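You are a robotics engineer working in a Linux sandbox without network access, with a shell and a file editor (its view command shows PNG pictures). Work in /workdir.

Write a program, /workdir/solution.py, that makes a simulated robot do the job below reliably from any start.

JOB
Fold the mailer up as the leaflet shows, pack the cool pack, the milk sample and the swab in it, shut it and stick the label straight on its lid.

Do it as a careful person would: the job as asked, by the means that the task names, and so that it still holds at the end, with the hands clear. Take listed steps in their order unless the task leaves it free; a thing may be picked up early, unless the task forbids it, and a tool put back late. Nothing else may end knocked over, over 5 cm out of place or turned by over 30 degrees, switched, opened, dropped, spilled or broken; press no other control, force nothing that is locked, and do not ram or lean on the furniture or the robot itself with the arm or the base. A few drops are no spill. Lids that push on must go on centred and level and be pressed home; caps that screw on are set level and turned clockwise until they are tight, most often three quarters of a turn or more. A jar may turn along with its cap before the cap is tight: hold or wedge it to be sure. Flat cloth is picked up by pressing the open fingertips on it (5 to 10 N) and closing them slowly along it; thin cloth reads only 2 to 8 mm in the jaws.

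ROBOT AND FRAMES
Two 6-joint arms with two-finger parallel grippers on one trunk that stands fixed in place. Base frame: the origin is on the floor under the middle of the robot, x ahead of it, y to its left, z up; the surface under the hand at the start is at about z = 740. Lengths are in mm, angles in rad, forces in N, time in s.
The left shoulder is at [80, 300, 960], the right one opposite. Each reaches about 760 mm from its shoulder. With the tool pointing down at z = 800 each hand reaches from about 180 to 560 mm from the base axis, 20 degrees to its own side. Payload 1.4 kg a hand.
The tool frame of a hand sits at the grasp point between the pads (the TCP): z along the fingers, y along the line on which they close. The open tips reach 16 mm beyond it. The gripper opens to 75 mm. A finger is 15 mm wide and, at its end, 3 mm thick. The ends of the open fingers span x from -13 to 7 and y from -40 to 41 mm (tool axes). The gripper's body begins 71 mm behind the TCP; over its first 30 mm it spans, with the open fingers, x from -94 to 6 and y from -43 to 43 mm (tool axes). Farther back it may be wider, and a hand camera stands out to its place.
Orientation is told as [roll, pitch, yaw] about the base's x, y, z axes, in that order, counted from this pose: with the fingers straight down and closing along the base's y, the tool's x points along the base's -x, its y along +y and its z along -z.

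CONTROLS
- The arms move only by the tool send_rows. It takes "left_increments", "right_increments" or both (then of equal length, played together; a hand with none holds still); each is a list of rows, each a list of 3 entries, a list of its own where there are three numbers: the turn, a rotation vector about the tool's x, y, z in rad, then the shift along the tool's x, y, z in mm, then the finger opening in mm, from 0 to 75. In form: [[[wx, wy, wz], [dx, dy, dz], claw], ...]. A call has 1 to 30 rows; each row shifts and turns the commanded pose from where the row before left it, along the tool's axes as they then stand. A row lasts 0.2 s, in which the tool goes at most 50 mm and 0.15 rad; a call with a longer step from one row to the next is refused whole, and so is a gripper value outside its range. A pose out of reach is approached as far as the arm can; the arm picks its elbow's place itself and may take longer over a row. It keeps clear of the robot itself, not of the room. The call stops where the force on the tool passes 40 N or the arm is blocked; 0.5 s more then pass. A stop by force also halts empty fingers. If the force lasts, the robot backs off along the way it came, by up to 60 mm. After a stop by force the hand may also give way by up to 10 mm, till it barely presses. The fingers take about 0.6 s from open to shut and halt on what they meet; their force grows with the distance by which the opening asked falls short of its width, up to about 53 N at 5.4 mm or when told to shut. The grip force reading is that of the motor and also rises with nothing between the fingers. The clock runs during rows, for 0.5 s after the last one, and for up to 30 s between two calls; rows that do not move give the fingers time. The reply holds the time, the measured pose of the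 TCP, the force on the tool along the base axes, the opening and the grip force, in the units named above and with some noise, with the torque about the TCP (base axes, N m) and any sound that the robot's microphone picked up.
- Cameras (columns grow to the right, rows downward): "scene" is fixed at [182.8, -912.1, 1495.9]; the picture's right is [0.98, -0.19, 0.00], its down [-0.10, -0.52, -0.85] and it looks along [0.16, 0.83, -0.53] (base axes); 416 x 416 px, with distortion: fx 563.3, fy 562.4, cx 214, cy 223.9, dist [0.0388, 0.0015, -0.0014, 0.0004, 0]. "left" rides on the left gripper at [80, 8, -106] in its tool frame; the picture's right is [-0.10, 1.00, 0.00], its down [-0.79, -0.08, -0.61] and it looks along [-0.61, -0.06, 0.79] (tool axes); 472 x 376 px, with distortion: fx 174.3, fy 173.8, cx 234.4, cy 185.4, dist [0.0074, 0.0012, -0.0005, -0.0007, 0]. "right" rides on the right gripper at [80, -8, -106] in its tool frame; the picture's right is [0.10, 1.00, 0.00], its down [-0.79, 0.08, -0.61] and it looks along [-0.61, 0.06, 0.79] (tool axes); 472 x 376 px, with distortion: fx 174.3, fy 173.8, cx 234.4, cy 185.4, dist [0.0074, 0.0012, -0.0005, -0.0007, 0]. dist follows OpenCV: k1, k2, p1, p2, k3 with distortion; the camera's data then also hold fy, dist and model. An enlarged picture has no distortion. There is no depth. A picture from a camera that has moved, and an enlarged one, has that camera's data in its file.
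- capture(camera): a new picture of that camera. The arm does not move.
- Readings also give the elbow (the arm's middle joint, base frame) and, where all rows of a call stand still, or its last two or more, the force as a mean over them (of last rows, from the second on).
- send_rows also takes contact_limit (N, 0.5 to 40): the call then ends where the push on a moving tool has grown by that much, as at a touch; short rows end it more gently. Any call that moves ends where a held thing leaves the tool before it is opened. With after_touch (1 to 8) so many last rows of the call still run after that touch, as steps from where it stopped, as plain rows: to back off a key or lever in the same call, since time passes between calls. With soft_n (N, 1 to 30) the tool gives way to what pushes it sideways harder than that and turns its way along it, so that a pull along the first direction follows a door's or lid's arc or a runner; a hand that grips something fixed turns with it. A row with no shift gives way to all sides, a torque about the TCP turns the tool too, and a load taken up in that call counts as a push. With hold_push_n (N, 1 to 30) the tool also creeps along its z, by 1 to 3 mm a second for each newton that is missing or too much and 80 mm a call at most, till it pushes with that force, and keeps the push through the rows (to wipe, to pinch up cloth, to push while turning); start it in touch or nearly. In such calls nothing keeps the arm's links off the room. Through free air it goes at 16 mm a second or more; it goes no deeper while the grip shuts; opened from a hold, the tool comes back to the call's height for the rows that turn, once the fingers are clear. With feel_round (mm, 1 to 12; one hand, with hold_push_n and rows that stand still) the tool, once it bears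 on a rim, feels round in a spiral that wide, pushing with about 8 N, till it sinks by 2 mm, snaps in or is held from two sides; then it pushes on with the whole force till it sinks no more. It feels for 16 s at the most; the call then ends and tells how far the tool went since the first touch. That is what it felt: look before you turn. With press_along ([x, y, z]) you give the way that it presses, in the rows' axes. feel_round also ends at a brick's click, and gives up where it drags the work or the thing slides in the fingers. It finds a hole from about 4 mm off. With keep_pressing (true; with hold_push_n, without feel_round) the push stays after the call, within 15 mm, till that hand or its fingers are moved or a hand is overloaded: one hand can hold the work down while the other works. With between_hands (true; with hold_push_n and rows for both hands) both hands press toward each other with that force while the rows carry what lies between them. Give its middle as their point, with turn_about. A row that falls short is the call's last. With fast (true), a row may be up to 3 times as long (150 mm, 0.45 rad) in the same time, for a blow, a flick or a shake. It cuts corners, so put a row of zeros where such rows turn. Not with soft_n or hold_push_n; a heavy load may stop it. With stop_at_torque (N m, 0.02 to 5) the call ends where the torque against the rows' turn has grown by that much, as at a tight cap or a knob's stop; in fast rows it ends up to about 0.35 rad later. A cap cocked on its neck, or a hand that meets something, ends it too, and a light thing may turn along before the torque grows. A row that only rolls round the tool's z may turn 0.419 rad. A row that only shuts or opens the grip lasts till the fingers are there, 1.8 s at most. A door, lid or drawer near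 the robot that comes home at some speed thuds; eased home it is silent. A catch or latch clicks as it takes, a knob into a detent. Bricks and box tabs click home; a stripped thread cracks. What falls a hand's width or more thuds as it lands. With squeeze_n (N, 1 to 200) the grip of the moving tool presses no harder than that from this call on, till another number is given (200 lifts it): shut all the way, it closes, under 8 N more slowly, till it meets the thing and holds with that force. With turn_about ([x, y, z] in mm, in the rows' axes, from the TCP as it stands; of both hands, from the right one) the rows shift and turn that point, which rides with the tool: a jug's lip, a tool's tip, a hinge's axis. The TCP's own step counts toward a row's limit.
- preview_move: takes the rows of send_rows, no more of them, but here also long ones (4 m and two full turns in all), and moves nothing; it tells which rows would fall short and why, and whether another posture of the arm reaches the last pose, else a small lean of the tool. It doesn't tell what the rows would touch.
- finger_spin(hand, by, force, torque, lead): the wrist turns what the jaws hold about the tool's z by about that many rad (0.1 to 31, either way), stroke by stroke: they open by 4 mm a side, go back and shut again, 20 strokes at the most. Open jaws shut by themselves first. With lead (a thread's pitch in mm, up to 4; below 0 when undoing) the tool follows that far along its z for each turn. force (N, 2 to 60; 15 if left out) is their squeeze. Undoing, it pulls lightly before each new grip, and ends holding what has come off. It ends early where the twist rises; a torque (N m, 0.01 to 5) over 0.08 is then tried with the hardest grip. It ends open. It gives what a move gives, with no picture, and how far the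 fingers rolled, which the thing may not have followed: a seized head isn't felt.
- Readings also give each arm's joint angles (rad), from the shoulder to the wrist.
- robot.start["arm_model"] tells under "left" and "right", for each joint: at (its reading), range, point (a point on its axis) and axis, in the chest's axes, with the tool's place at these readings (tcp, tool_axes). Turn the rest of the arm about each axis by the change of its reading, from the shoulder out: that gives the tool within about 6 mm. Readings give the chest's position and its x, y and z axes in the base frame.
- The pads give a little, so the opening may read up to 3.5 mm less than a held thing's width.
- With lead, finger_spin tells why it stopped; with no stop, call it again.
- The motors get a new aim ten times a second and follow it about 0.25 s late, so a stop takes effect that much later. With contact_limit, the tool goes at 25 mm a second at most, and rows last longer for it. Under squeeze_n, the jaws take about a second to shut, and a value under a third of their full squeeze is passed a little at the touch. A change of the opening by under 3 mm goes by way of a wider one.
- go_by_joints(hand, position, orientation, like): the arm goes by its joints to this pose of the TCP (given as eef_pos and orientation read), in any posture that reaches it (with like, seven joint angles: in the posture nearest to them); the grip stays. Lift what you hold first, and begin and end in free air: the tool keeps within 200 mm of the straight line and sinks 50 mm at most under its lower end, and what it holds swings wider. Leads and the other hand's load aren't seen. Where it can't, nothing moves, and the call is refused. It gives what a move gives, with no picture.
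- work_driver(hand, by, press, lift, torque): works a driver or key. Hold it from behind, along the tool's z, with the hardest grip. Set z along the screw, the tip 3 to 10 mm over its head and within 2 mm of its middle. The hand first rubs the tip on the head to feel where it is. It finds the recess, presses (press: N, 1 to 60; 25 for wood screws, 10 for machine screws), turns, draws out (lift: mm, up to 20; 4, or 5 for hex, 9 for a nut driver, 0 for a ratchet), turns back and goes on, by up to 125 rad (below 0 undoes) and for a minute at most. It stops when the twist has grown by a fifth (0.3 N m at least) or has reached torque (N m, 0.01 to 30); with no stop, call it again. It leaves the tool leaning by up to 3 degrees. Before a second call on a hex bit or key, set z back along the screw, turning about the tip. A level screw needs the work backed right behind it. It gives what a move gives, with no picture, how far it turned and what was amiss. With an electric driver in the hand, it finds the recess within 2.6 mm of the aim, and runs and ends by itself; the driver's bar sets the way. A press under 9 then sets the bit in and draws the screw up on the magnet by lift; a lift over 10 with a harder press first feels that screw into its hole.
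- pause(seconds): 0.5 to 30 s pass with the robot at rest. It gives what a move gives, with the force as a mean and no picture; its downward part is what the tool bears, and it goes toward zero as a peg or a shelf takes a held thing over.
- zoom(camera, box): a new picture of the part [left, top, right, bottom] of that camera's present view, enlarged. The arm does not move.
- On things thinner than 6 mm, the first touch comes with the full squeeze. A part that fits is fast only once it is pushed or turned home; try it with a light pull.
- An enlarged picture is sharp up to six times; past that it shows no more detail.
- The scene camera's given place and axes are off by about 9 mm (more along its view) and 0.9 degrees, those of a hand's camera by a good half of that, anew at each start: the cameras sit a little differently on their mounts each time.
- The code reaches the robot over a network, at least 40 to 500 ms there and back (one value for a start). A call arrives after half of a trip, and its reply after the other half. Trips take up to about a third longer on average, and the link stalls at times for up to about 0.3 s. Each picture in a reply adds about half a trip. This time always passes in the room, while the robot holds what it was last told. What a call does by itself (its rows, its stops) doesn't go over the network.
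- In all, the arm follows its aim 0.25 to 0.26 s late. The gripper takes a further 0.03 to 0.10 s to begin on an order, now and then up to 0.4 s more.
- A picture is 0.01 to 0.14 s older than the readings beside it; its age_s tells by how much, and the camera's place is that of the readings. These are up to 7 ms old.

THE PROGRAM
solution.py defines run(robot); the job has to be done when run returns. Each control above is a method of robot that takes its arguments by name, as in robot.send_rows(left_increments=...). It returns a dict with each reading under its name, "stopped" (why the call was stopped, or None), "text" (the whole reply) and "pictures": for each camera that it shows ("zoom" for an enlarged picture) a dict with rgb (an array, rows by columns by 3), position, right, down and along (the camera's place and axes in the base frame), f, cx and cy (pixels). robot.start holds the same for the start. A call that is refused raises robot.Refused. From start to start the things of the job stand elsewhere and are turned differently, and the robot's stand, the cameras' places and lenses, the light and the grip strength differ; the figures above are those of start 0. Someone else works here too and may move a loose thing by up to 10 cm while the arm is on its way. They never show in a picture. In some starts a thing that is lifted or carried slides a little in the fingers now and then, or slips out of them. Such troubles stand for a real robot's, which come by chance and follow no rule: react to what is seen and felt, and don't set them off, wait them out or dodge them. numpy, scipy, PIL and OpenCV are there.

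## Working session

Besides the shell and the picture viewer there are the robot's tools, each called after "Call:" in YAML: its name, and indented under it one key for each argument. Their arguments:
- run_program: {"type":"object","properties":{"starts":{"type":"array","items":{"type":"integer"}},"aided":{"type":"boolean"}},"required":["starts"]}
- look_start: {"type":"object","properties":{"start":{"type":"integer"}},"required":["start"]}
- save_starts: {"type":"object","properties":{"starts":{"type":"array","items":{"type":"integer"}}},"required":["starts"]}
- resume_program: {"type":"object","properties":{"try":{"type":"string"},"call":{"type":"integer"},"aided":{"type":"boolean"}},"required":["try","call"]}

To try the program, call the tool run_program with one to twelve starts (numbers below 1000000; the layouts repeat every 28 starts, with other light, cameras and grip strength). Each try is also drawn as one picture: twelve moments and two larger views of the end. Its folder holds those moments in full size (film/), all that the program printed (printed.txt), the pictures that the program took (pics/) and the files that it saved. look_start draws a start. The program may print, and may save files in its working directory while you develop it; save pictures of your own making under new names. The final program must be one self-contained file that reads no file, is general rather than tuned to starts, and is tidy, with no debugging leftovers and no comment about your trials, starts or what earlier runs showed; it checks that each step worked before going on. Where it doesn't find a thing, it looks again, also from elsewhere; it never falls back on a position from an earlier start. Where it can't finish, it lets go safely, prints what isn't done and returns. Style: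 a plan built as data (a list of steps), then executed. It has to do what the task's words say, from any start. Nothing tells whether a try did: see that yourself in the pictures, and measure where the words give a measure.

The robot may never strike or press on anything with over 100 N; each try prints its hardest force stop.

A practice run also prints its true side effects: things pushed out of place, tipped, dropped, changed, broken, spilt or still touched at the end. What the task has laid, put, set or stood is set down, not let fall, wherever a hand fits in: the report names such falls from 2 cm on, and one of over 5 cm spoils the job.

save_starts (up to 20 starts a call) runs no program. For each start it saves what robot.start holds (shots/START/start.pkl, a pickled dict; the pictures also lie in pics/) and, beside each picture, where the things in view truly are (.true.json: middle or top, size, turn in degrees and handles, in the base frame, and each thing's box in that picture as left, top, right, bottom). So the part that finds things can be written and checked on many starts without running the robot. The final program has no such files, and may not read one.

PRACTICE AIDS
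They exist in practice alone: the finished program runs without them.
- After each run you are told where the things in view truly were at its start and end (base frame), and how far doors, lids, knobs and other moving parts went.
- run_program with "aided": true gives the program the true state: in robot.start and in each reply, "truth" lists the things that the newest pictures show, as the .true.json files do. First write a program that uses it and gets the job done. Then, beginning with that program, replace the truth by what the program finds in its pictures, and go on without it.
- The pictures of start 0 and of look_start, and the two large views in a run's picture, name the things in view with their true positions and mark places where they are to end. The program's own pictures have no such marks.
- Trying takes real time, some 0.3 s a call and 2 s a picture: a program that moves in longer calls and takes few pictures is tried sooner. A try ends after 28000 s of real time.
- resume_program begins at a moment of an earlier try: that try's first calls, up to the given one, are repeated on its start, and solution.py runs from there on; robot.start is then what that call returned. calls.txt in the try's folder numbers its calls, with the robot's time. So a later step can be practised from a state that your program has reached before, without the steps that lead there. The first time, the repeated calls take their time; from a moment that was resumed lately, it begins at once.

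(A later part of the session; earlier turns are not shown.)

```bash
cd /workdir; wc -l src/*; cat src/h_job.py
```

```text
   153 src/a_geometry.py
   188 src/b_arm.py
   177 src/c_mailer.py
    50 src/c_things.py
   213 src/d_rig.py
   335 src/e_vision.py
   233 src/f_bench.py
   390 src/g_hands.py
   406 src/h_job.py
    54 src/i_plan.py
  2199 total
# ---------------------------------------------------------------- the steps

class Job(Hands):
    """The steps of the job.  Each goes on from what is seen, and raises Trouble unless it has worked."""

    def check(self, flap, least):
        self.look()
        if self.box.angles[flap] < least:
            raise Trouble(f"the {title(flap)} stands at only {self.box.angles[flap]:.0f} degrees")

    def rise(self, flap, u, v):
        """How high over the table a point of a flap is."""
        return apply(self.box.frame(flap), (u, v, 0))[2]

    def check_raised(self, flap, u, v):
        self.look()
        if self.rise(flap, u, v) < 12:
            raise Trouble(f"the {title(flap)} still lies on the table")

    def lift_front(self):
        if self.rise("front", -120, 0) < 12:
            self.press(self.left, vec(25, 5, 2.5), stance(-25, 10, 30), 16)
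            self.expect("front", 18, 0, 45)
            self.prise(self.right, -U, vec(-59, -50, 0), 61, lambda lean: stance(90, -lean, -3))
            self.check_raised("front", -120, 0)

    def fold_front(self):
        def leaning(angle):
            return stance(90, np.interp(angle, [20, 50, 110, 140], [-8, -11, -11, -5]), -np.clip((angle - 70) / 2.5, 0, 25))

        self.press(self.left, vec(38, 38, 2.5), stance(-50, 8, 26), 18)
        self.go(self.left, [At(push=-18 * UP - 4 * U)])
        self.crease(self.right, "front", (-106, -55), leaning, 151, 14,
                    grip_at=lambda angle: np.interp(angle, [35, 85], [72, 26]))
        for s in SIDES:
            self.expect(("front ear", s), -20, -50, 10)
        self.expect("front", 90, 10, 110, [{("front ear", s): ears for s in SIDES} for ears in (-28, -14, 0)])
        self.lift_off(self.right, 45)
        self.lift_off(self.left)
        self.check("front", 72)

    def fold_front_ear(self, s):
        arm, holder, ear = self.arm[s], self.arm[-s], ("front ear", s)
        self.press(holder, vec(30, -70 * s, 2.5), stance(20 * s, 0, -25 * s), 10)
        self.crease(arm, ear, (-97, 128 * s), lambda a: stance(s * np.interp(a, [0, 140], [55, -45]), 0, 12 * s), 154)
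        self.lift_off(arm, 50)
        self.lift_off(holder)
        self.expect("front", self.box.angles["front"], 50, 110)
        self.check(ear, 79)

    def right_front(self):
        """Stands the front wall upright, which folding its ears has bent back."""
        if self.box.angles["front"] < 85:
            self.press(self.left, vec(38, 38, 2.5), stance(-50, 8, 26), 12)
            self.crease(self.right, "front", (-106, -55), lambda a: stance(90, -11, -10), 97, 0, 0.5)
            self.expect("front", 88, 60, 110)
            self.lift_off(self.right, 45)
            self.lift_off(self.left)
            self.check("front", 83)

    def lift_back_ear(self, s):
        ear = ("back ear", s)
        if self.rise(ear, 85, 143.5 * s) < 12:
            self.press(self.arm[-s], vec(80, -15 * s, 2.5), stance(0, -10, -12 * s), 15)
            self.expect(ear, 22, 0, 45)
            self.prise(self.arm[s], V * s, vec(85, 87.6 * s, 0), 56, lambda lean: stance(0, 0, lean * s))
            self.check_raised(ear, 85, 143.5 * s)

    def fold_back_ear(self, s):
        arm, holder, ear = self.arm[s], self.arm[-s], ("back ear", s)
        self.press(holder, vec(80, -15 * s, 2.5), stance(0, -10, -12 * s), 15)
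        self.crease(arm, ear, (85, 130.5 * s), lambda a: stance(0, -5, s * np.clip(a / 4, 3, 25)), 150, 13)
        self.lift_off(arm, 45)
        self.lift_off(holder)
        self.check(ear, 76)

    def expect_strip(self, s, likely, others):
        """Notes the shape that a side's strip is likely to have, and those it may have instead."""
        self.box.angles.update(zip(strip(s), likely))
        self.unsure.update({name: [] for name in strip(s)})
        self.unsure["outer", s] = [dict(zip(strip(s), shape)) for shape in [likely] + others]

    def lift_side(self, s):
        flap = ("inner", s)
        if self.rise(flap, 0, 219.5 * s) < 12:
            self.press(self.arm[-s], vec(0, -20 * s, 2.5), stance(0, 0, -10 * s), 16)
            self.expect_strip(s, (0, 4, 18), STRIP_LIFTED)
            self.prise(self.arm[s], V * s, vec(0, 154.5 * s, 0), 65, lambda lean: stance(0, 0, lean * s))
            self.check_raised(flap, 0, 219.5 * s)

    def swing_back(self, s, start, end, lean):
        """Turns the back wall up by one of its ears, gripped firmly; the other hand hands it over."""
        arm, partner, ear = self.arm[s], self.arm[-s], ("back ear", s)

        def at(angle):
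            F = self.box.bent({ear: 90, "back": angle}).frame(ear)
            return At(apply(F, (95, 124 * s, CARD / 2)), stance(0, lean + start - angle + 3 * s))

        self.pinch(arm, at(start).p, at(start).R, 32, 36)
        if partner.engaged:
            self.shift_held(BOX_POSES)
            self.release(partner)
        self.go(arm, [at(a) for a in spaced(start, end, 4)[1:]] + [At(push=-2 * UP)], 8)
        self.box.angles.update({ear: 90, "back": end})

    def shift_held(self, needs):
        """While both hands hold the mailer, takes it to where these poses can be reached."""
        goal = self.work_place(needs)
        if goal is not self.box.place:
            grips = {arm: self.aimed(arm) for arm in self.arm.values()}
            self.rig.move({arm: [At(M[:3, 3], M[:3, :3]), At()] for arm, M in grips.items()}, goal, 6)
            self.box.place = goal

    def raise_back(self):
        """Leaves the left hand holding the back wall up by its ear."""
        lying = self.box.angles["back"] < 25
        self.make_ready(BACK_POSES if lying else BACK_POSES[-1:] + ROLL_POSES[-1])
        if lying:
            self.swing_back(-1, self.box.angles["back"], 45, np.clip((350 - self.box.place[0, 3]) / 2, 0, 30))
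        self.swing_back(1, self.box.angles["back"], 90, 0)
        self.hold_back(90, 75, 12)
        self.expect("back", 88, 30, 100)

    def hold_back(self, back, ear, force):
        """Moves the left hand, which grips the back wall's ear, and presses the mailer down by it."""
        flap, box = ("back ear", 1), self.box.bent({"back": back, ("back ear", 1): ear})
        M = box.frame(flap) @ inverse(self.box.frame(flap)) @ self.aimed(self.left)
        self.go(self.left, [At(M[:3, 3], M[:3, :3], push=-force * (UP + V / 6)), At()], 8)
        self.box = box

    def at_strip(self, s, out, z, tilt, grip=0, across=0, down=0):
        """A waypoint for the inner fingertip's leading corner, with the hand tilted outward."""
        R = about(U, -s * tilt) @ stance(0, np.interp(out, [125, 200], [-32, -5]))
        corner, push = R @ (6, -s * grip / 2, 0) * (0, 1, 1), -s * V * across - UP * down
        return At(vec(-8, out * s, z) - corner + push * (0.4, 0.4, 0.1), R, grip, push)

    def stand_strip(self, s):
        """Scoops a side's strip up, stands its wall upright and begins to bend the rest over it.

        The fingertip never slides down over a crease, in which it might catch.
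        """
        arm, at, angles = self.arm[s], partial(self.at_strip, s), self.box.angles
        lying = angles["outer", s] < 20 and angles["top", s] < 28
        self.reach(arm, *at(232, 18, 25)[:2])
        self.expect_strip(s, STRIP_LOCKED, STRIP_LIFTED + STRIP_SPRUNG)
        if lying:
            self.go(arm, [at(230, 5, 25), at(210, 6, 30, 0, 0.7), at(201, 27, 34, 0, 0.7), at(189, 49, 38, 0, 0.7),
                          at(171, 68, 42, 0, 0.7), at(146, 81, 45, 0, 0.7), at(122, 80, 45, 0, 0.7), At(), At()], 6)
            self.go(arm, [at(150, 76, 45), at(185, 55, 42), at(195, 25, 38)], 12)
        upright = at(94, 46, 45, 16, 1.8)
        self.go(arm, [at(185, 9, 35), at(160, 9, 35, 0, 0.5), at(128, 20, 42, 0, 0.7), at(107, 37, 45, 16, 1.2),
                      upright, At()], 8)
        self.box.place = self.box.place @ pose(V * np.clip(self.where(arm)[1, 3] - upright.p[1], -8, 8))
        self.go(arm, [at(93, 68, 45, 16, 1.5), at(90, 77, 45, 16, 2)], 8)
        self.go(arm, [at(84, 76, 45, 16, 3, 0.5), at(81, 70, 45, 17, 2.5, 2.5), at(81, 67, 45, 24, 2, 3)], 3)

    def roll_strip(self, s):
        """Rolls the strip down inside the wall.

        The weaker crease would take all the bending, so the inner finger goes down right
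        beside the wall's top, while the outer one keeps the wall upright.
        """
        arm, at = self.arm[s], partial(self.at_strip, s)
        self.go(arm, [at(80, 59, 42, 24, 1.5, 6), at(79, 51, 32, 18, 1.5, 8)], 3)
        self.rig.wait(4)
        with suppress(Trouble):
            self.go(arm, [at(70, 38, 14, 26, 1, 6), at(72, 24, 0, 24, 0, 6), at(76, 13, -3, 21, 0, 5), At(),
                          at(79, 11, -5, 16, 0, 5), at(82, 8, -5, 9, 0, 5), At(), At()], 10)

    def lock_strip(self, s, clicks):
        """Wipes down the double wall while pinching it, till its tabs click; then presses them home."""
        arm = self.arm[s]
        astride = self.rig.width(arm) > 9.5
        for lean, tightest, force in [(5, 9, 6), (8, 7, 10), (3, 5, 14), (5, 5, 10)]:
            if astride and self.rig.clicks < clicks:
                self.go(arm, [At(grip=21, push=NONE), At(vec(-8, 86.5 * s, 26), stance(0, -32, -lean * s))], 8)
                self.go(arm, [At(vec(-8, 87 * s, 23), push=-force * UP), At(vec(-8, 87 * s, 12), grip=tightest),
                              At(), At(), At(vec(-8, 87 * s, 7), grip=15), At()], 1.2)
        self.go(arm, [At(grip=22, push=NONE), At(vec(-8, 87 * s, 16), stance(0, -32)), At(vec(-8, 86 * s, 76))], 12)
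        if self.rig.clicks >= clicks - 1:
            self.go(arm, [At(grip=3), At(), At(vec(-8, 85.5 * s, 67))], 5)
            self.go(arm, [At(vec(-8, 85.5 * s, 62), push=-16 * UP), At(), At()], 5)
        self.lift_off(arm, 35)

    def close_side(self, s):
        """Rolls a side wall over its ears, while the other hand holds the mailer.

        The wall's top only fits in if the back wall doesn't lean inward.
        """
        holder, clicks = self.arm[-s], self.clicks_due.setdefault(s, self.rig.clicks + 2)

        def locked():
            return self.rig.clicks >= clicks and self.box.angles["outer", s] > 78

        if not locked():
            if s < 0:
                self.raise_back()
                self.look()
            else:
                self.make_ready(ROLL_POSES[1][:2])
                self.pinch(holder, vec(-61, -35, 38), stance(90, -6, -40))
                self.go(holder, [At(push=-6 * UP + V - U)])
            for attempt in range(ROUNDS):
                if s < 0 and attempt:
                    self.hold_back(90, 75, 12)
                self.stand_strip(s)
                if s < 0:
                    self.hold_back(86, 75, 0)
                self.roll_strip(s)
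                self.lock_strip(s, clicks)
                self.expect_strip(s, STRIP_LOCKED if self.rig.clicks > clicks - 2 else STRIP_SPRUNG[-1], STRIP_SPRUNG)
                self.look()
                if locked():
                    break
            if s < 0:
                self.hold_back(86, 100, 0)
            self.release(holder)
            self.expect("back", 85, 30, 100)
            self.check(("outer", s), 78)
        if self.rig.clicks < clicks - 1:
            raise Trouble("its tabs haven't clicked")
        self.box.angles.update(zip(strip(s), STRIP_LOCKED))

    def pack(self, name):
        """Puts an item in; one that lies awkwardly is first set down nearer, for another grip."""
        for spares in (self.spare_places(name, self.box.points()), []):
            goal = self.box.place @ PACKED[name]
            self.carry(name, [goal] + spares)
            if norm((self.items[name] - goal)[:3, 3]) < 1:
                place, score = fit_marks(self.look(), ITEMS[name].marks[:1], self.items[name], (6, 3))
                place = inverse(self.box.place) @ place
                if score > 0.2 and (abs(place[:2, 3]) < (40, 62)).all():
                    self.packed[name] = place
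                    del self.items[name]
                    return
        raise Trouble(f"the {name} isn't in the box")

    def lid_stance(self, s):
        return stance(-90 * s, (90 - self.box.angles["back"] - self.box.angles["lid"]) * 1.4, 45 * s)

    def fold_wing(self, s):
        arm, holder = self.arm[s], self.arm[-s]
        self.expect("lid", self.box.angles["lid"], -25, 40)
        self.pinch(holder, apply(self.box.frame("lid"), (218, -47 * s, CARD / 2)), self.lid_stance(-s), 70, 40)
        self.crease(arm, ("wing", s), (190, 120 * s),
                    lambda a: stance(-90 * s, np.interp(a, [0, 160], [15, -20]), 45 * s), 142, run_up=24)
        self.release(arm, 0, 50)
        self.release(holder, 40, 80)
        self.check(("wing", s), 72)

    def back_up(self):
        """Sets the right fingertips behind the back wall, so that the box can't slide away.

        Returns their waypoint for each force that they have to take.
        """
        R = stance(0, 22, -58)
        p = self.touching(self.right, self.box, "back", (103, LID_LINE), R)
        self.reach(self.right, p + 20 * U, R)
        self.go(self.right, [At(p)], 6)
        return lambda force: At(p - 0.4 * max(force, 0) * U, push=-max(force, 0) * U)

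    def back_off(self):
        self.go(self.right, [At(self.aimed(self.right)[:3, 3] + 20 * U, push=NONE)], 8)
        self.right.engaged = False

    def fold_tuck(self):
        arm, rest, peak = self.left, self.box.angles["tuck"], 86
        grip = pose((260, 20, CARD / 2), self.box.frame("lid")[:3, :3].T @ self.lid_stance(1))
        backing = self.back_up()

        def at(angle, force):
            M = self.box.bent({"tuck": angle}).frame("tuck") @ grip
            return At(M[:3, 3] + 0.4 * force * U, M[:3, :3], 0, force * U), backing(force)

        self.pinch(arm, *at(rest, 0)[0][:2], 65, 40)
        self.expect("tuck", 0.6 * peak, 0, 90)
        self.both(arm, self.right, [at(a, 0.4 + a / 90) for a in spaced(rest, peak, 6)] + [(At(), At())] * 25
                  + [at(a, 0) for a in spaced(peak, 0.6 * peak, 6)], 20)
        self.release(arm, 24, 65)
        self.back_off()
        self.expect("lid", self.box.angles["lid"], -25, 40)
        self.check("tuck", 38)

    def raise_lid(self):
        """Sweeps a lid that has sprung half open upright again, by the tuck flap's edge."""
        edges = [apply(self.box.bent({"lid": lid}).frame("tuck"), (294, LID_LINE, 0)) - 24 * UP
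                 for lid in spaced(self.box.angles["lid"], -18, 6)]
        backing = self.back_up()
        self.reach(self.left, edges[0] - 22 * U, astride(0))
        self.expect_lid(5)
        self.both(self.left, self.right, [(At(p, push=U), backing(1)) for p in edges] + [(At(), At())] * 12
                  + [(At(edges[-1] - 70 * U, push=NONE), backing(0))], 8)
        self.lift_off(self.left, 40)
        self.back_off()
        self.look()

    def expect_lid(self, angle):
        self.expect("lid", angle, -20, 105, [{"tuck": tuck} for tuck in (-10, 20, 50, 80)])
        self.expect("tuck", 50, -45, 105)

    def tuck_in(self):
        """One finger steers the tuck flap in, without sliding on it; the other then presses the lid down.

        A push on the flap only bends it where the lid's own spring stands against it.
        """
        arm, relaxed, shut = self.left, self.box.bent({}), 180 - self.box.angles["back"]
        upright, rest, backing = shut - relaxed.angles["lid"], relaxed.angles["tuck"], self.back_up()

        def steer(rise, tuck):
            box, tilt = relaxed.bent({"lid": shut - rise, "tuck": tuck}), min(rise - 53, -5)
            p = apply(box.frame("tuck"), (274, LID_LINE, 0))
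            push = chain_push(box, relaxed, p)
            return At(p + about(V, tilt) @ U * 24 + push * (0.4, 0.4, 0.1), astride(tilt), 48, push), backing(push[0])

        def press(rise, tilt, across, down):
            p = apply(relaxed.bent({"lid": shut - rise}).frame("lid"), (198, LID_LINE, 0))
            return At(p - about(V, tilt) @ U * 24, astride(tilt), 48, across * U - down * UP), backing(across)

        keys = [(upright, rest), (upright - 14, rest + 5), (66, rest + 13), (55, rest + 26), (49, 90),
                (44, 102), (31, 102), (22, 99)]
        path = [steer(*key) for a, b in zip(keys, keys[1:]) for key in np.linspace(a, b, 5)[1:]]
        path += [press(*key) for key in ((17, -20, 3, 3), (12, -9, 1, 3), (7, -1, 0, 3), (3, 4, 0, 4),
                                         (0, 6, 0, 6), (-2, 6, 0, 8))]
        start = steer(*keys[0])[0]
        self.reach(arm, start.p - 25 * relaxed.frame("tuck")[:3, 2], start.R, start.grip)
        self.expect_lid(55)
        self.both(arm, self.right, path, 6)
        self.rig.wait(5)
        self.back_off()

    def shut_lid(self):
        edge = apply(self.box.frame("tuck"), (294, 0, 0))
        if edge[2] < 55 and edge[0] > -66:
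            self.press(self.left, apply(self.box.frame("lid"), (215, LID_LINE, 0)), astride(0), 3)
            self.expect_lid(55)
            self.go(self.left, [At(vec(-30, LID_LINE, 60), push=-8 * UP)] + [At()] * 25, 5)
        else:
            if self.box.angles["lid"] > 20:
                self.raise_lid()
            if self.box.angles["tuck"] < 38:
                self.fold_tuck()
            self.tuck_in()
        self.lift_off(self.left, 110)
        self.check("lid", 172 - self.box.angles["back"])

    def label_stance(self):
        """The pinch on the label's free end, with the camera on the side that leaves the arm more room."""
        def room(R):
            return min(self.right.slack(self.right.posture(self.label @ pose(p, R)), 36).min()
                       for p in (vec(-29, 0, 2) - 35 * R[:, 2], vec(15, 0, 90)))

        usual, other = (about(V, -40) @ stance(yaw) for yaw in (90, -90))
        return usual if room(usual) > min(room(other), 2) else other

    def stick_label(self):
        arm, rig, start, end = self.right, self.rig, vec(-29, 0, 2), vec(-35, -13, 63)
        self.label = self.inspect(arm, "label", self.label)
        R, slope = self.label_stance(), vec(1 - cos(55), 0, sin(55))
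        self.make_ready(poses((-1, end + 17 * slope, R, 10), (-1, end + 77 * slope + 22 * UP, R, 0),
                              (-1, end + vec(-55, 0, 30), R, 10), (1, (-33, -13, 61), stance(-90, 0, 25), 0)))
        self.travel(arm, self.label @ pose(start - 35 * R[:, 2], R), 36)
        arm.engaged = True
        rig.move({arm: [At(start), At(), At(vec(-25, 0, 15), grip=14), At(grip=0), At(), At(), At()]}, self.label, 5)
        rig.move({arm: [At(vec(-32, 0, 0) + far * slope) for far in spaced(20, 110, 10)]}, self.label, 5)
        arm.load = lattice((0, -30, 0), (80, 30, 0), 10).reshape(-1, 3) @ about(V, 65).T @ R
        path = [At(end + far * slope) for far in spaced(77, 17, 6)] + [At(push=-UP)]
        self.reach(arm, path[0].p + 22 * UP, R)
        self.go(arm, path, 5)
        arm.load = NO_POINTS
        self.press(self.left, vec(10, -13, 62), stance(-90, 12, 35), 8)
        p = self.aimed(arm)[:3, 3]
        self.go(arm, [At(grip=10), At(), At(), At(p - 12 * U - 3 * UP), At(p - 30 * U - 3 * UP), At(p - 60 * U + 20 * UP)], 4)
        arm.engaged = False
        self.lift_off(self.left)
        self.press(self.left, vec(-33, -13, 61), stance(-90, 0, 25), 8)
        self.lift_off(self.left)
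        if self.label_print()[0] < 0.04:
            raise Trouble("the label isn't on the lid")

    def label_print(self):
        return np.mean([find_print(view, self.box.place @ pose((0, -13, 63))) for view in self.look()], axis=0)

    def check_label(self):
        if abs(askew := self.label_print()[1]) > 8:
            raise Trouble(f"the label is {abs(askew):.0f} degrees askew")

    def stand_back(self):
        self.let_go()
        for arm in self.arm.values():
            with suppress(Trouble):
                self.park(arm)

    def perform(self, step):
        """Does a step, and after a mishap looks again and does it anew.  Tells whether it worked."""
        for attempt in range(TRIES):
            try:
                if attempt and self.leaflet is not None:
                    self.let_go()
                    self.look(far=32)
                if step.needs:
                    self.make_ready(step.needs)
                step.action(self, *step.arguments)
                return True
            except Trouble as trouble:
                print(f"Trying to {step.words}: {trouble}.")
        return False
```

```bash
cd /workdir; cat src/g_hands.py; cat src/i_plan.py
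```

```text
# ---------------------------------------------------------------- handling

def together(*entries):
    """Poses that the hands take at one time: (side, fingertips' place, stance, opening), in the mailer's frame."""
    return [[(side, pose(p, R), grip) for side, p, R, grip in entries]]


def astride(tilt):
    """The left hand's stance across the lid's front edge."""
    return about(V, tilt) @ about(U, -25) @ stance(-90)


def poses(*entries):
    """Poses that the hands take one after the other."""
    return [together(entry)[0] for entry in entries]


WORK_PLACES = sorted(lattice((280, -30, -15), (460, 135, 45), 5)[::2, ::3].reshape(-1, 3).tolist(),
                     key=lambda p: abs(p[0] - 375) / 6 + abs(p[1] - 10) / 10 + abs(p[2]))
OUTER, INNER = 1, -1
SLIDE_LOSS, SLIDE_PLAY = 0.11, 3   # the mailer lags behind the fingers by this share of its way and these mm
LID_LINE = -8   # where the lid is pushed
SPARE_PLACES = lattice((260, 200), (560, 400), 20).reshape(-1, 2)


class Hands(Bench):
    """Ways of pressing, lifting, folding, sliding and carrying; places are in the mailer's frame."""

    def where(self, arm):
        return inverse(self.box.place) @ self.rig.tip(arm)

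    def aimed(self, arm):
        return inverse(self.box.place) @ arm.aim

    def go(self, arm, path, step=30):
        self.rig.move({arm: path}, self.box.place, step)

    def both(self, first, second, pairs, step):
        self.rig.move(dict(zip((first, second), zip(*pairs))), self.box.place, step)

    def reach(self, arm, p, R, grip=0):
        self.travel(arm, self.box.place @ pose(p, R), grip)
        arm.engaged = True

    def press(self, arm, p, R, force):
        """Sets the shut fingertips on p and presses down."""
        self.reach(arm, p + 14 * UP, R)
        self.go(arm, [At(p), At(p - 2 * UP, push=-force * UP)], 6)

    def lift_off(self, arm, height=25):
        p = self.aimed(arm)[:3, 3]
        self.go(arm, [At(p + 2 * UP, push=NONE), At(p + height * UP)], 15)
        arm.engaged = False

    def pinch(self, arm, p, R, depth=35, grip=26):
        """Grips a panel from its edge."""
        self.reach(arm, p - depth * R[:, 2], R, grip)
        self.go(arm, [At(p), At(grip=0), At(), At(), At()], 10)
        if self.rig.width(arm) < 0.8:
            raise Trouble(f"the {arm.name} hand missed the card")

    def release(self, arm, grip=24, depth=40):
        """Opens the fingers and draws them back along themselves."""
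        M = self.aimed(arm)
        self.go(arm, [At(grip=grip, push=NONE), At(), At(), At(M[:3, 3] - depth * M[:3, 2] + 10 * UP)], 12)
        arm.engaged = False

    def let_go(self):
        """Frees both hands from whatever they are at; the one that holds the card comes last."""
        for arm in sorted(self.arm.values(), key=lambda arm: (arm.grip == 0, self.rig.width(arm) > 0.8)):
            if arm.engaged:
                arm.load, width = NO_POINTS, self.rig.width(arm)
                with suppress(Trouble):
                    if arm.grip:
                        self.go(arm, [At(grip=min(width + 16, 75), push=NONE), At(), At()])
                        self.lift_off(arm, 70)
                    else:
                        self.release(arm, min(width + 16, 75) if width > 0.8 else 0, 50)
                arm.engaged = False

    # ------------------------------------------------------------ folding

    def settle(self, arm, p, along):
        """Makes up for what the soft arm has fallen short of p along a direction."""
        for _ in range(2):
            short = (p - self.where(arm)[:3, 3]) @ along
            if short < 1:
                break
            self.go(arm, [At(self.aimed(arm)[:3, 3] + along * min(short, 8)), At()], 6)

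    def prise(self, arm, out, hinge, reach, stance_at):
        """Lifts an edge off the table: a finger thrusts flat against it and rises with it.

        A lift that slips still leaves the edge a little higher, for a deeper bite at the next.
        """
        holder = self.arm[-arm.side]
        weight = holder.push @ self.box.place[:3, :3]

        def at(angle, down=0):
            force = np.interp(angle, [27, 50], [10, 4.5])
            p = centre + reach * (out * cos(angle) + UP * sin(angle)) - 0.45 * force * out
            push = -out * force - UP * max(force * (sin(angle) - 0.2), down)
            return At(p, push=push), At(push=weight + 0.6 * force * out)

        def overshoot():
            return (self.aimed(arm) - self.where(arm))[:3, 3] @ out

        for grip, lean in ((0, 0), (60, 4), (0, -2), (60, 6), (0, 1)):
            R = stance_at(lean)
            centre = hinge - R[:, 1] * np.sign(R[:, 1] @ out) * (grip / 2 or -1)
            edge = centre + reach * out
            if not arm.engaged:
                self.reach(arm, edge + 7 * out + 20 * UP, R, grip)
            self.go(arm, [At(edge + 7 * out + 20 * UP, R, grip), At(), At(edge + 7 * out + UP),
                          At(edge + 5 * out, push=-6 * UP), At(edge, push=-2 * out - 4.5 * UP)], 5)
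            self.both(arm, holder, [at(0, down) for down in (4.5, 3, 2, 2)], 8)
            self.both(arm, holder, [at(angle) for angle in (0, 0.7, 1.5, *spaced(3, 30, 2.5), 30)], 8)
            if held := overshoot() < 15:
                self.both(arm, holder, [at(angle) for angle in (*spaced(33, 52, 3), 52, 52, 52)], 8)
                held = overshoot() < 8
            p = self.aimed(arm)[:3, 3]
            self.both(arm, holder, [(At(p + 8 * out, push=NONE), At(push=weight)),
                                    (At(vec(*(edge + 9 * out)[:2], p[2])), At())], 8)
            if held:
                break
        self.lift_off(holder)
        self.lift_off(arm, 15)

    def touching(self, arm, box, flap, spot, R, bite=0, grip=0, finger=OUTER):
        """Where the fingertips just bear on the outside of a flap; if they are open, one of them does.

        A flap that still slopes outward is pushed by its edge, which clings to the
        finger: the tips then keep bite below it.
        """
        panel, F = PANELS[flap], box.frame(flap)
        side = finger * np.sign(R[:, 1] @ panel.out)
        points = (arm.FINGERS[side, True] if grip else arm.fingers(0, fine=True)) @ R.T
        aside = -side * R[:, 1] * grip / 2
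        if bite and F[:3, :3] @ panel.out @ panel.out > 0:
            shift = (points[abs(points[:, 2] - bite) < 1.2] @ -panel.out).max()
            return apply(F, vec(*spot, 0) + panel.out * bite) - UP * bite + panel.out * shift + aside
        p = apply(F, (*spot, 0))
        points = apply(inverse(F), p + points)
        return p - F[:3, 2] * points[within(panel.outline, points), 2].max() + aside

    def bearing(self, arm, flap, angle, spot, R, grip, rest, bite):
        """The waypoint that holds a flap at this angle against its crease."""
        panel, box = PANELS[flap], self.box.bent({flap: angle})
        F = box.frame(flap)[:3, :3]
        sprung = 0 if rest is None else np.clip(angle - rest + 4, 0, 10 + 0.36 * angle)
        force = CREASE_STIFFNESS * panel.crease * sprung / ((vec(*spot, 0) - panel.hinge) @ panel.out)
        push = force * F @ (UP - panel.out * (np.interp(angle, [30, 70, 90], [2, 1, 0]) if bite else 0))
        return At(self.touching(arm, box, flap, spot, R, bite, grip) + push * (0.4, 0.4, 0.1), R, grip, push)

    def crease(self, arm, flap, spot, stance_at, peak, bite=0, dwell=6, run_up=9, grip_at=lambda angle: 0):
        """Pushes a flap round to peak, holds it there and lets it spring back."""
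        rest = self.box.angles[flap]
        start, sprung = max(rest, 18) if bite else rest, max(0.6 * peak, min(rest, peak))

        def at(angle, loaded=True):
            return self.bearing(arm, flap, angle, spot, stance_at(angle), grip_at(angle), rest if loaded else None, bite)

        first = at(start, False)
        back = PANELS[flap].out if bite and rest < 90 else -self.box.frame(flap)[:3, 2]
        self.reach(arm, first.p + run_up * back + UP * max(14 - first.p[2], 0), first.R, first.grip)
        self.expect(flap, sprung, -30, sprung + 22)
        self.go(arm, [At(first.p + 9 * back), first] + [at(a) for a in spaced(start, peak, 8)[1:]] + [At()], 8)
        self.settle(arm, at(peak).p, unit(at(peak).push))
        self.rig.wait(dwell)
        self.go(arm, [at(a, False) for a in spaced(peak, max(peak * 0.55 - 12, rest - 5), 12)], 12)

    # ------------------------------------------------------------ sliding the mailer

    def fixture_gap(self):
        """A measure of how far the mailer, as it is folded now, would be from the leaflet and the feeder."""
        footprint, things = self.box.footprint(40), self.fixtures()
        things = cKDTree(things[things[:, 2] < TABLE + 15, :2])
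        return lambda place: min(things.query(apply(place, footprint)[:, :2], distance_upper_bound=30)[0].min(), 30)

    def work_place(self, needs):
        """Where the mailer should lie for the hands to take these poses: where it is, if that will do."""
        gap, lying, things = self.fixture_gap(), self.box.footprint(8), cKDTree(self.fixtures())

        def margins(place):
            yield (apply(place, lying)[:, 0].min() - self.edge) / 4
            yield gap(place) - 10
            for moment in needs:
                links = None
                for s, tip, grip in moment:
                    arm, tip = self.arm[s], place @ tip
                    yield arm.slack(arm.joints(tip @ inverse(TCP_TO_TIP)), grip).min()
                    yield arm.gap(tip, grip, things) - 12
                    if links is not None:
                        yield (arm.link_gap(tip, links) - LINK_GAP) / 2
                    links = arm.links(tip)

        best, most = self.box.place, min(margins(self.box.place)) + 3
        for place in (on_table(*numbers) for numbers in WORK_PLACES if most < 3):
            if all(margin > most + 0.5 for margin in margins(place)):
                best, most = place, min(margins(place))
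        return best

    def slide_route(self, goal):
        """Places from here to goal, 20 degrees apart at most, that swerve round the fixtures."""
        gap, start = self.fixture_gap(), self.box.place
        swerves = sorted(lattice((-150, -150, 0), (150, 150, 0), 10).reshape(-1, 3), key=norm)
        short, routes = wrap(heading(goal) - heading(start)), []
        for turn in (short, short - 360 * np.sign(short)) if abs(short) > 120 else (short,):
            route, cost = [], abs(turn)
            for t in np.linspace(0, 1, 2 + int(max(abs(turn) / 20, norm((goal - start)[:3, 3]) / 80)))[1:-1]:
                place = on_table(*(start + (goal - start) * t)[:2, 3], heading(start) + turn * t)
                swerve = next((swerve for swerve in swerves if gap(pose(swerve) @ place) > 16), swerves[-1])
                route, cost = route + [pose(swerve) @ place], cost + norm(swerve)
            routes.append((cost, route + [goal]))
        return min(routes, key=lambda found: found[0])[1]

    def slide_spot(self, s):
        """Where a hand presses on the mailer to slide it."""
        outer, lid = self.box.angles["outer", s], self.box.angles["lid"]
        if outer < 78:
            return vec(0, 106 * s if outer < 30 else 0, CARD) - 25 * U * (self.box.angles["back"] > 45)
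        return vec(-40, 86 * s, 63) if lid < 80 else vec(0, 66 * s, 64)

    def slide(self, route):
        """Slides the mailer through these places under two fingertips."""
        angles, yaw = self.box.angles, wrap(heading(blend(self.box.place, route[-1], 0.5)))
        turn, outward = about(UP, -yaw * (abs(yaw) > 35)), 14
        lean = np.interp(self.box.place[0, 3], [240, 320, 400, 540], [20, 0, 0, -20])
        if angles["back"] > 45 and angles["lid"] < 80:
            lean, outward = min(lean, 0) - 8, 36 if angles["wing", 1] > 20 else 14
        grips = {arm: pose(turn @ self.slide_spot(s), turn @ stance(0, lean, outward * s)) for s, arm in self.arm.items()}
        for arm, grip in grips.items():
            self.press(arm, grip[:3, 3] + UP, grip[:3, :3], 5)
        paths, places = {arm: [] for arm in grips}, [self.box.place] + route
        way = max(norm((places[-1] - places[-2]) @ grip[:, 3]) for grip in grips.values())
        places[-1] = blend(places[-2], places[-1], 1 + SLIDE_LOSS + SLIDE_PLAY / way)
        for here, there in zip(places, places[1:]):
            for arm, grip in grips.items():
                A, B = (here @ grip)[:3], (there @ grip)[:3]
                paths[arm] += [At(A[:, 3] - UP, push=3 * unit(B[:, 3] - A[:, 3]) - 5 * UP), At(B[:, 3] - UP, B[:, :3])]
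        self.rig.move({arm: path + [At(push=-4 * UP)] for arm, path in paths.items()}, step=8)
        self.box.place = route[-1]
        for arm in grips:
            self.lift_off(arm)
        self.look(far=32)

    def make_ready(self, needs):
        """Brings the mailer to where the hands can take these poses, with nothing in their way."""
        for slides in range(10):
            goal = self.work_place(needs)
            way, turn = norm((goal - self.box.place)[:3, 3]), abs(wrap(heading(goal) - heading(self.box.place)))
            route = self.slide_route(goal) if way + 2 * turn > 2 + 3 * slides else []
            self.clear_away([self.box.place] + route)
            if not route:
                return
            self.slide(route[:2] if turn > 45 else route)
        raise Trouble("the mailer won't slide to where it can be worked on")

    # ------------------------------------------------------------ carrying

    def clear_away(self, places):
        """Sets aside the items that would be in the way of the mailer at any of these places."""
        footprint = self.box.footprint(70)
        swept = np.vstack([apply(place, footprint) for place in places])

        def gap(name, place):
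            return cKDTree(swept[:, :2]).query(apply(place, ITEMS[name].points())[:, :2])[0].min()

        for name, place in list(self.items.items()):
            if gap(name, place) < 35:
                if better := [spare for spare in self.spare_places(name, swept) if gap(name, spare) > gap(name, place) + 15]:
                    self.carry(name, better)

    def spare_places(self, name, swept):
        """Free places for an item, well off the points swept; the best come first."""
        others = [apply(place, ITEMS[other].points()) for other, place in self.items.items() if other != name]
        swept, others = cKDTree(swept[:, :2]), cKDTree(np.vstack(others + [self.fixtures()])[:, :2])

        def cost(place):
            points = apply(place, ITEMS[name].points()[::4])[:, :2]
            gaps = swept.query(points)[0].min(), others.query(points)[0].min(), points[:, 0].min() - self.edge
            return (vec(65, 45, 25) - gaps).clip(0) @ (20, 100, 50) + place[1, 3] + abs(place[0, 3] - 400) / 2

        return sorted((on_table(x, y, 0) for x, y in SPARE_PLACES), key=cost)[:40]

    def grasp_for(self, name, goals):
        """The roomiest grip that takes an item from where it lies and sets it down at the first goal it can.

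        There is none if the item is out of reach.
        """
        item, arm, things = ITEMS[name], self.left, self.obstacles(name)
        tall = cKDTree(things[things[:, 2] > TABLE + 70])
        around = cKDTree(things[things[:, 2] > TABLE + 1])
        grasps, takes = item.grasps(), {}

        def tightness(tip, grip, rise, low, touching):
            path = [pose(UP * height) @ tip for height in (0, rise / 2, rise)]
            if not all(arm.reaches(M, 4, grip) for M in path[::2]):
                return np.inf
            gaps = vec(*(min(arm.gap(M, grip, near) for M in path) for near in (low, tall)))
            return ((10, 26) - gaps).clip(0).sum() + 8 * max(touching - gaps[0], 0)

        for least, goal in product((30, 80), goals):
            best, inside = None, cKDTree(things[things[:, 2] > goal[2, 3] + 1])
            for number, (grasp, cost) in enumerate(grasps):
                if cost < least and number not in takes:
                    takes[number] = cost + tightness(self.items[name] @ grasp, item.width + 20, 60, around, 7)
                for turn in item.turns if takes.get(number, np.inf) < least else ():
                    put = goal @ pose(R=about(UP, turn))
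                    total = takes[number] + tightness(put @ grasp, item.width + 8, 76, inside, 4)
                    if total < least:
                        best, least = (grasp, put), total - 0.5
            if best:
                return best
        if min(takes.values()) < np.inf:
            raise Trouble(f"there is no way to grip the {name}")

    def draw_near(self, name):
        """Drags an item that lies out of reach for a grip toward the arm, under the fingertips."""
        item, arm, place, things = ITEMS[name], self.left, self.items[name], self.obstacles(name)
        things, points = cKDTree(things[:, :2]), apply(place, item.points())
        bearing = np.degrees(np.arctan2(place[1, 3] - 300, place[0, 3] - 60))

        def room(way):
            return min(things.query((points + way * share)[:, :2])[0].min() for share in (0.3, 0.6, 1))

        way = max((about(UP, bearing + turn) @ (-70 * U) for turn in (0, -20, 20, -40, 40, -60, 60)),
                  key=lambda way: min(room(way), 15))
        top = place[:3, 3] + item.height * UP
        self.go_to_any(arm, [pose(top + 20 * UP, about(UP, bearing) @ stance(0, lean)) for lean in (-20, -30, -40)], 0)
        arm.engaged = True
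        self.rig.move({arm: [At(top), At(top - UP, push=-4 * UP), At(top + way - UP), At(push=NONE)]}, step=6)
        self.lift_off(arm)
        self.items[name] = pose(way) @ place

    def approach(self, name, goals):
        """Brings the open hand over an item, and makes sure from there that it still lies so."""
        item, arm = ITEMS[name], self.left
        for _ in range(4):
            self.items[name] = self.inspect(arm, name, self.items[name])
            if not (found := self.grasp_for(name, goals)):
                self.draw_near(name)
                continue
            grasp, put = found
            self.travel(arm, pose(60 * UP) @ self.items[name] @ grasp, item.width + 20)
            view = self.view(arm, apply(self.items[name], block(150, 110, 30, 60)))
            place, score = fit_marks([view], item.marks, self.items[name], (3, 2, 1))
            if score > 0.2 and norm((place - self.items[name])[:3, 3]) < 17:
                return grasp, put
        raise Trouble(f"the {name} isn't where it was seen")

    def holds(self, name):
        return abs(self.rig.width(self.left) - ITEMS[name].width) < 7

    def bring_over(self, name, grasp, goal):
        """Carries an item to above its goal, or else back to where it lay.  Tells which."""
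        for put in (goal, self.items[name]):
            rise = TABLE + (78 if put[2, 3] > TABLE + 1 else 20) - put[2, 3]
            with suppress(Trouble):
                self.travel(self.left, pose(rise * UP) @ put @ grasp, 0, but=name)
                break
        return put

    def carry(self, name, goals):
        """Picks an item up and sets it down at one of the goals; if it slips out, it is picked up anew."""
        item, arm, rig = ITEMS[name], self.left, self.rig
        for _ in range(4):
            grasp, put = self.approach(name, goals)
            take = self.items[name] @ grasp
            arm.engaged = True
            rig.move({arm: [At(take[:3, 3], take[:3, :3]), At(), At(grip=item.width), At(grip=0), At(), At(), At()]},
                     step=8, squeeze_n=25)
            grasp = grasp @ pose(U * (inverse(take) @ rig.tip(arm))[0, 3])
            rig.move({arm: [At(take[:3, 3] + 25 * UP)]}, step=12)
            if self.holds(name):
                arm.load = apply(inverse(grasp), item.points())
                put = self.bring_over(name, grasp, put)
            if delivered := self.holds(name):
                place = put @ grasp
                rig.move({arm: [At(place[:3, 3] + 8 * UP), At()]}, step=10)
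                short = (place - rig.tip(arm))[:3, 3] * (0.7, 0.7, 0)
                rig.move({arm: [At(place[:3, 3] + short, push=-3 * UP), At()]}, step=3)
                self.items[name] = put
            arm.load, here = NO_POINTS, arm.aim[:3, 3]
            rig.move({arm: [At(grip=item.width + 8, push=NONE), At(), At()]}, squeeze_n=200)
            rig.move({arm: [At(here + 20 * UP), At(vec(*here[:2], max(here[2] + 20, TABLE + 85)))]}, step=12)
            arm.engaged = False
            if delivered:
                return
        raise Trouble(f"the {name} keeps slipping")
# ---------------------------------------------------------------- the plan

Step = namedtuple("Step", "words action arguments needs", defaults=[(), ()])
TRIES = 4
ROUNDS = 3
SIDES = {1: "left", -1: "right"}

FRONT_POSES = (together((-1, (-99, -50, 44), stance(90, -4, -3), 72), (1, (25, 5, 2), stance(-25, 10, 30), 0))
               + poses((-1, (-128, -50, 20), stance(90, 0, -3), 0)))
UPRIGHT_POSES = poses((-1, (-85, -55, 47), stance(90, -11, -10), 0), (1, (38, 38, 16), stance(-50, 8, 26), 0))
FRONT_EAR_POSES = {s: poses((s, (-101, 111 * s, 40), stance(55 * s, 0, 12 * s), 0),
                            (-s, (30, -70 * s, 16), stance(20 * s, 0, -25 * s), 0)) for s in SIDES}
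BACK_EAR_POSES = {s: poses((s, (85, 154 * s, 14), stance(0, -5, 4 * s), 0),
                           (-s, (80, -15 * s, 16), stance(0, -10, -12 * s), 0)) for s in SIDES}
STRIP_POSES = {s: poses((s, (0, 201 * s, 14), stance(0, 0, 8 * s), 56),
                        (-s, (0, -20 * s, 16), stance(0, 0, -10 * s), 0)) for s in SIDES}
BACK_POSES = poses((-1, (93, -88, 70), stance(0, -3), 36), (-1, (85, -88, 60), stance(0, -25), 0),
                   (1, (85, 88, 90), stance(0, 3), 36))
ROLL_POSES = {s: poses((s, (-8, 85 * s, 20), stance(0, -32), 34),
                       (s, (-8, 87 * s, 60), about(U, -45 * s) @ stance(0, -32), 18),
                       (s, (-8, 230 * s, 10), about(U, -25 * s) @ stance(0, -5), 0)) for s in SIDES}
LID_POSES = poses((-1, (87, LID_LINE, 45), stance(0, 22, -58), 0), (1, (93, LID_LINE, 225), astride(-5), 48),
                  (1, (-27, LID_LINE, 79), astride(-31), 48), (1, (68, 66, 248), stance(-90, 3, 45), 40),
                  *[(s, (92, 120 * s, 131), stance(-90 * s, 15, 45 * s), 0) for s in SIDES])
BOX_POSES = poses((1, (23, 94, 37), stance(-10, -42, 9), 0)) + ROLL_POSES[-1] + ROLL_POSES[1] + LID_POSES

PLAN = [
    Step("measure the arms against the blank", Job.calibrate_arms),
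    Step("find the things on the table", Job.survey_table),
    Step("lift the front wall off the table", Job.lift_front, (), FRONT_POSES),
    Step("fold the front wall up", Job.fold_front, (), FRONT_POSES),
    *[Step(f"fold the {SIDES[s]} front ear in", Job.fold_front_ear, (s,), FRONT_EAR_POSES[s]) for s in SIDES],
    Step("stand the front wall upright", Job.right_front, (), UPRIGHT_POSES),
    *[Step(f"{verb} the {SIDES[s]} back ear", action, (s,), BACK_EAR_POSES[s])
      for s in SIDES for verb, action in (("lift", Job.lift_back_ear), ("fold", Job.fold_back_ear))],
    *[Step(f"lift the {SIDES[s]} side off the table", Job.lift_side, (s,), STRIP_POSES[s]) for s in SIDES],
    Step("raise the back wall and roll the right side over its ears", Job.close_side, (-1,)),
    Step("roll the left side over its ears", Job.close_side, (1,)),
    *[Step(f"pack the {name}", Job.pack, (name,)) for name in ITEMS],
    *[Step(f"fold the lid's {SIDES[s]} wing", Job.fold_wing, (s,), LID_POSES) for s in SIDES],
    Step("fold the tuck flap", Job.fold_tuck, (), LID_POSES),
    Step("shut the lid", Job.shut_lid, (), LID_POSES),
    Step("stick the label on the lid", Job.stick_label),
    Step("make sure that the label lies straight", Job.check_label),
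]


def run(robot):
    job = Job(robot)
    for number, step in enumerate(PLAN):
        if not job.perform(step):
            print("Not done: " + "; ".join(step.words for step in PLAN[number:]) + ".")
            break
    job.stand_back()
```

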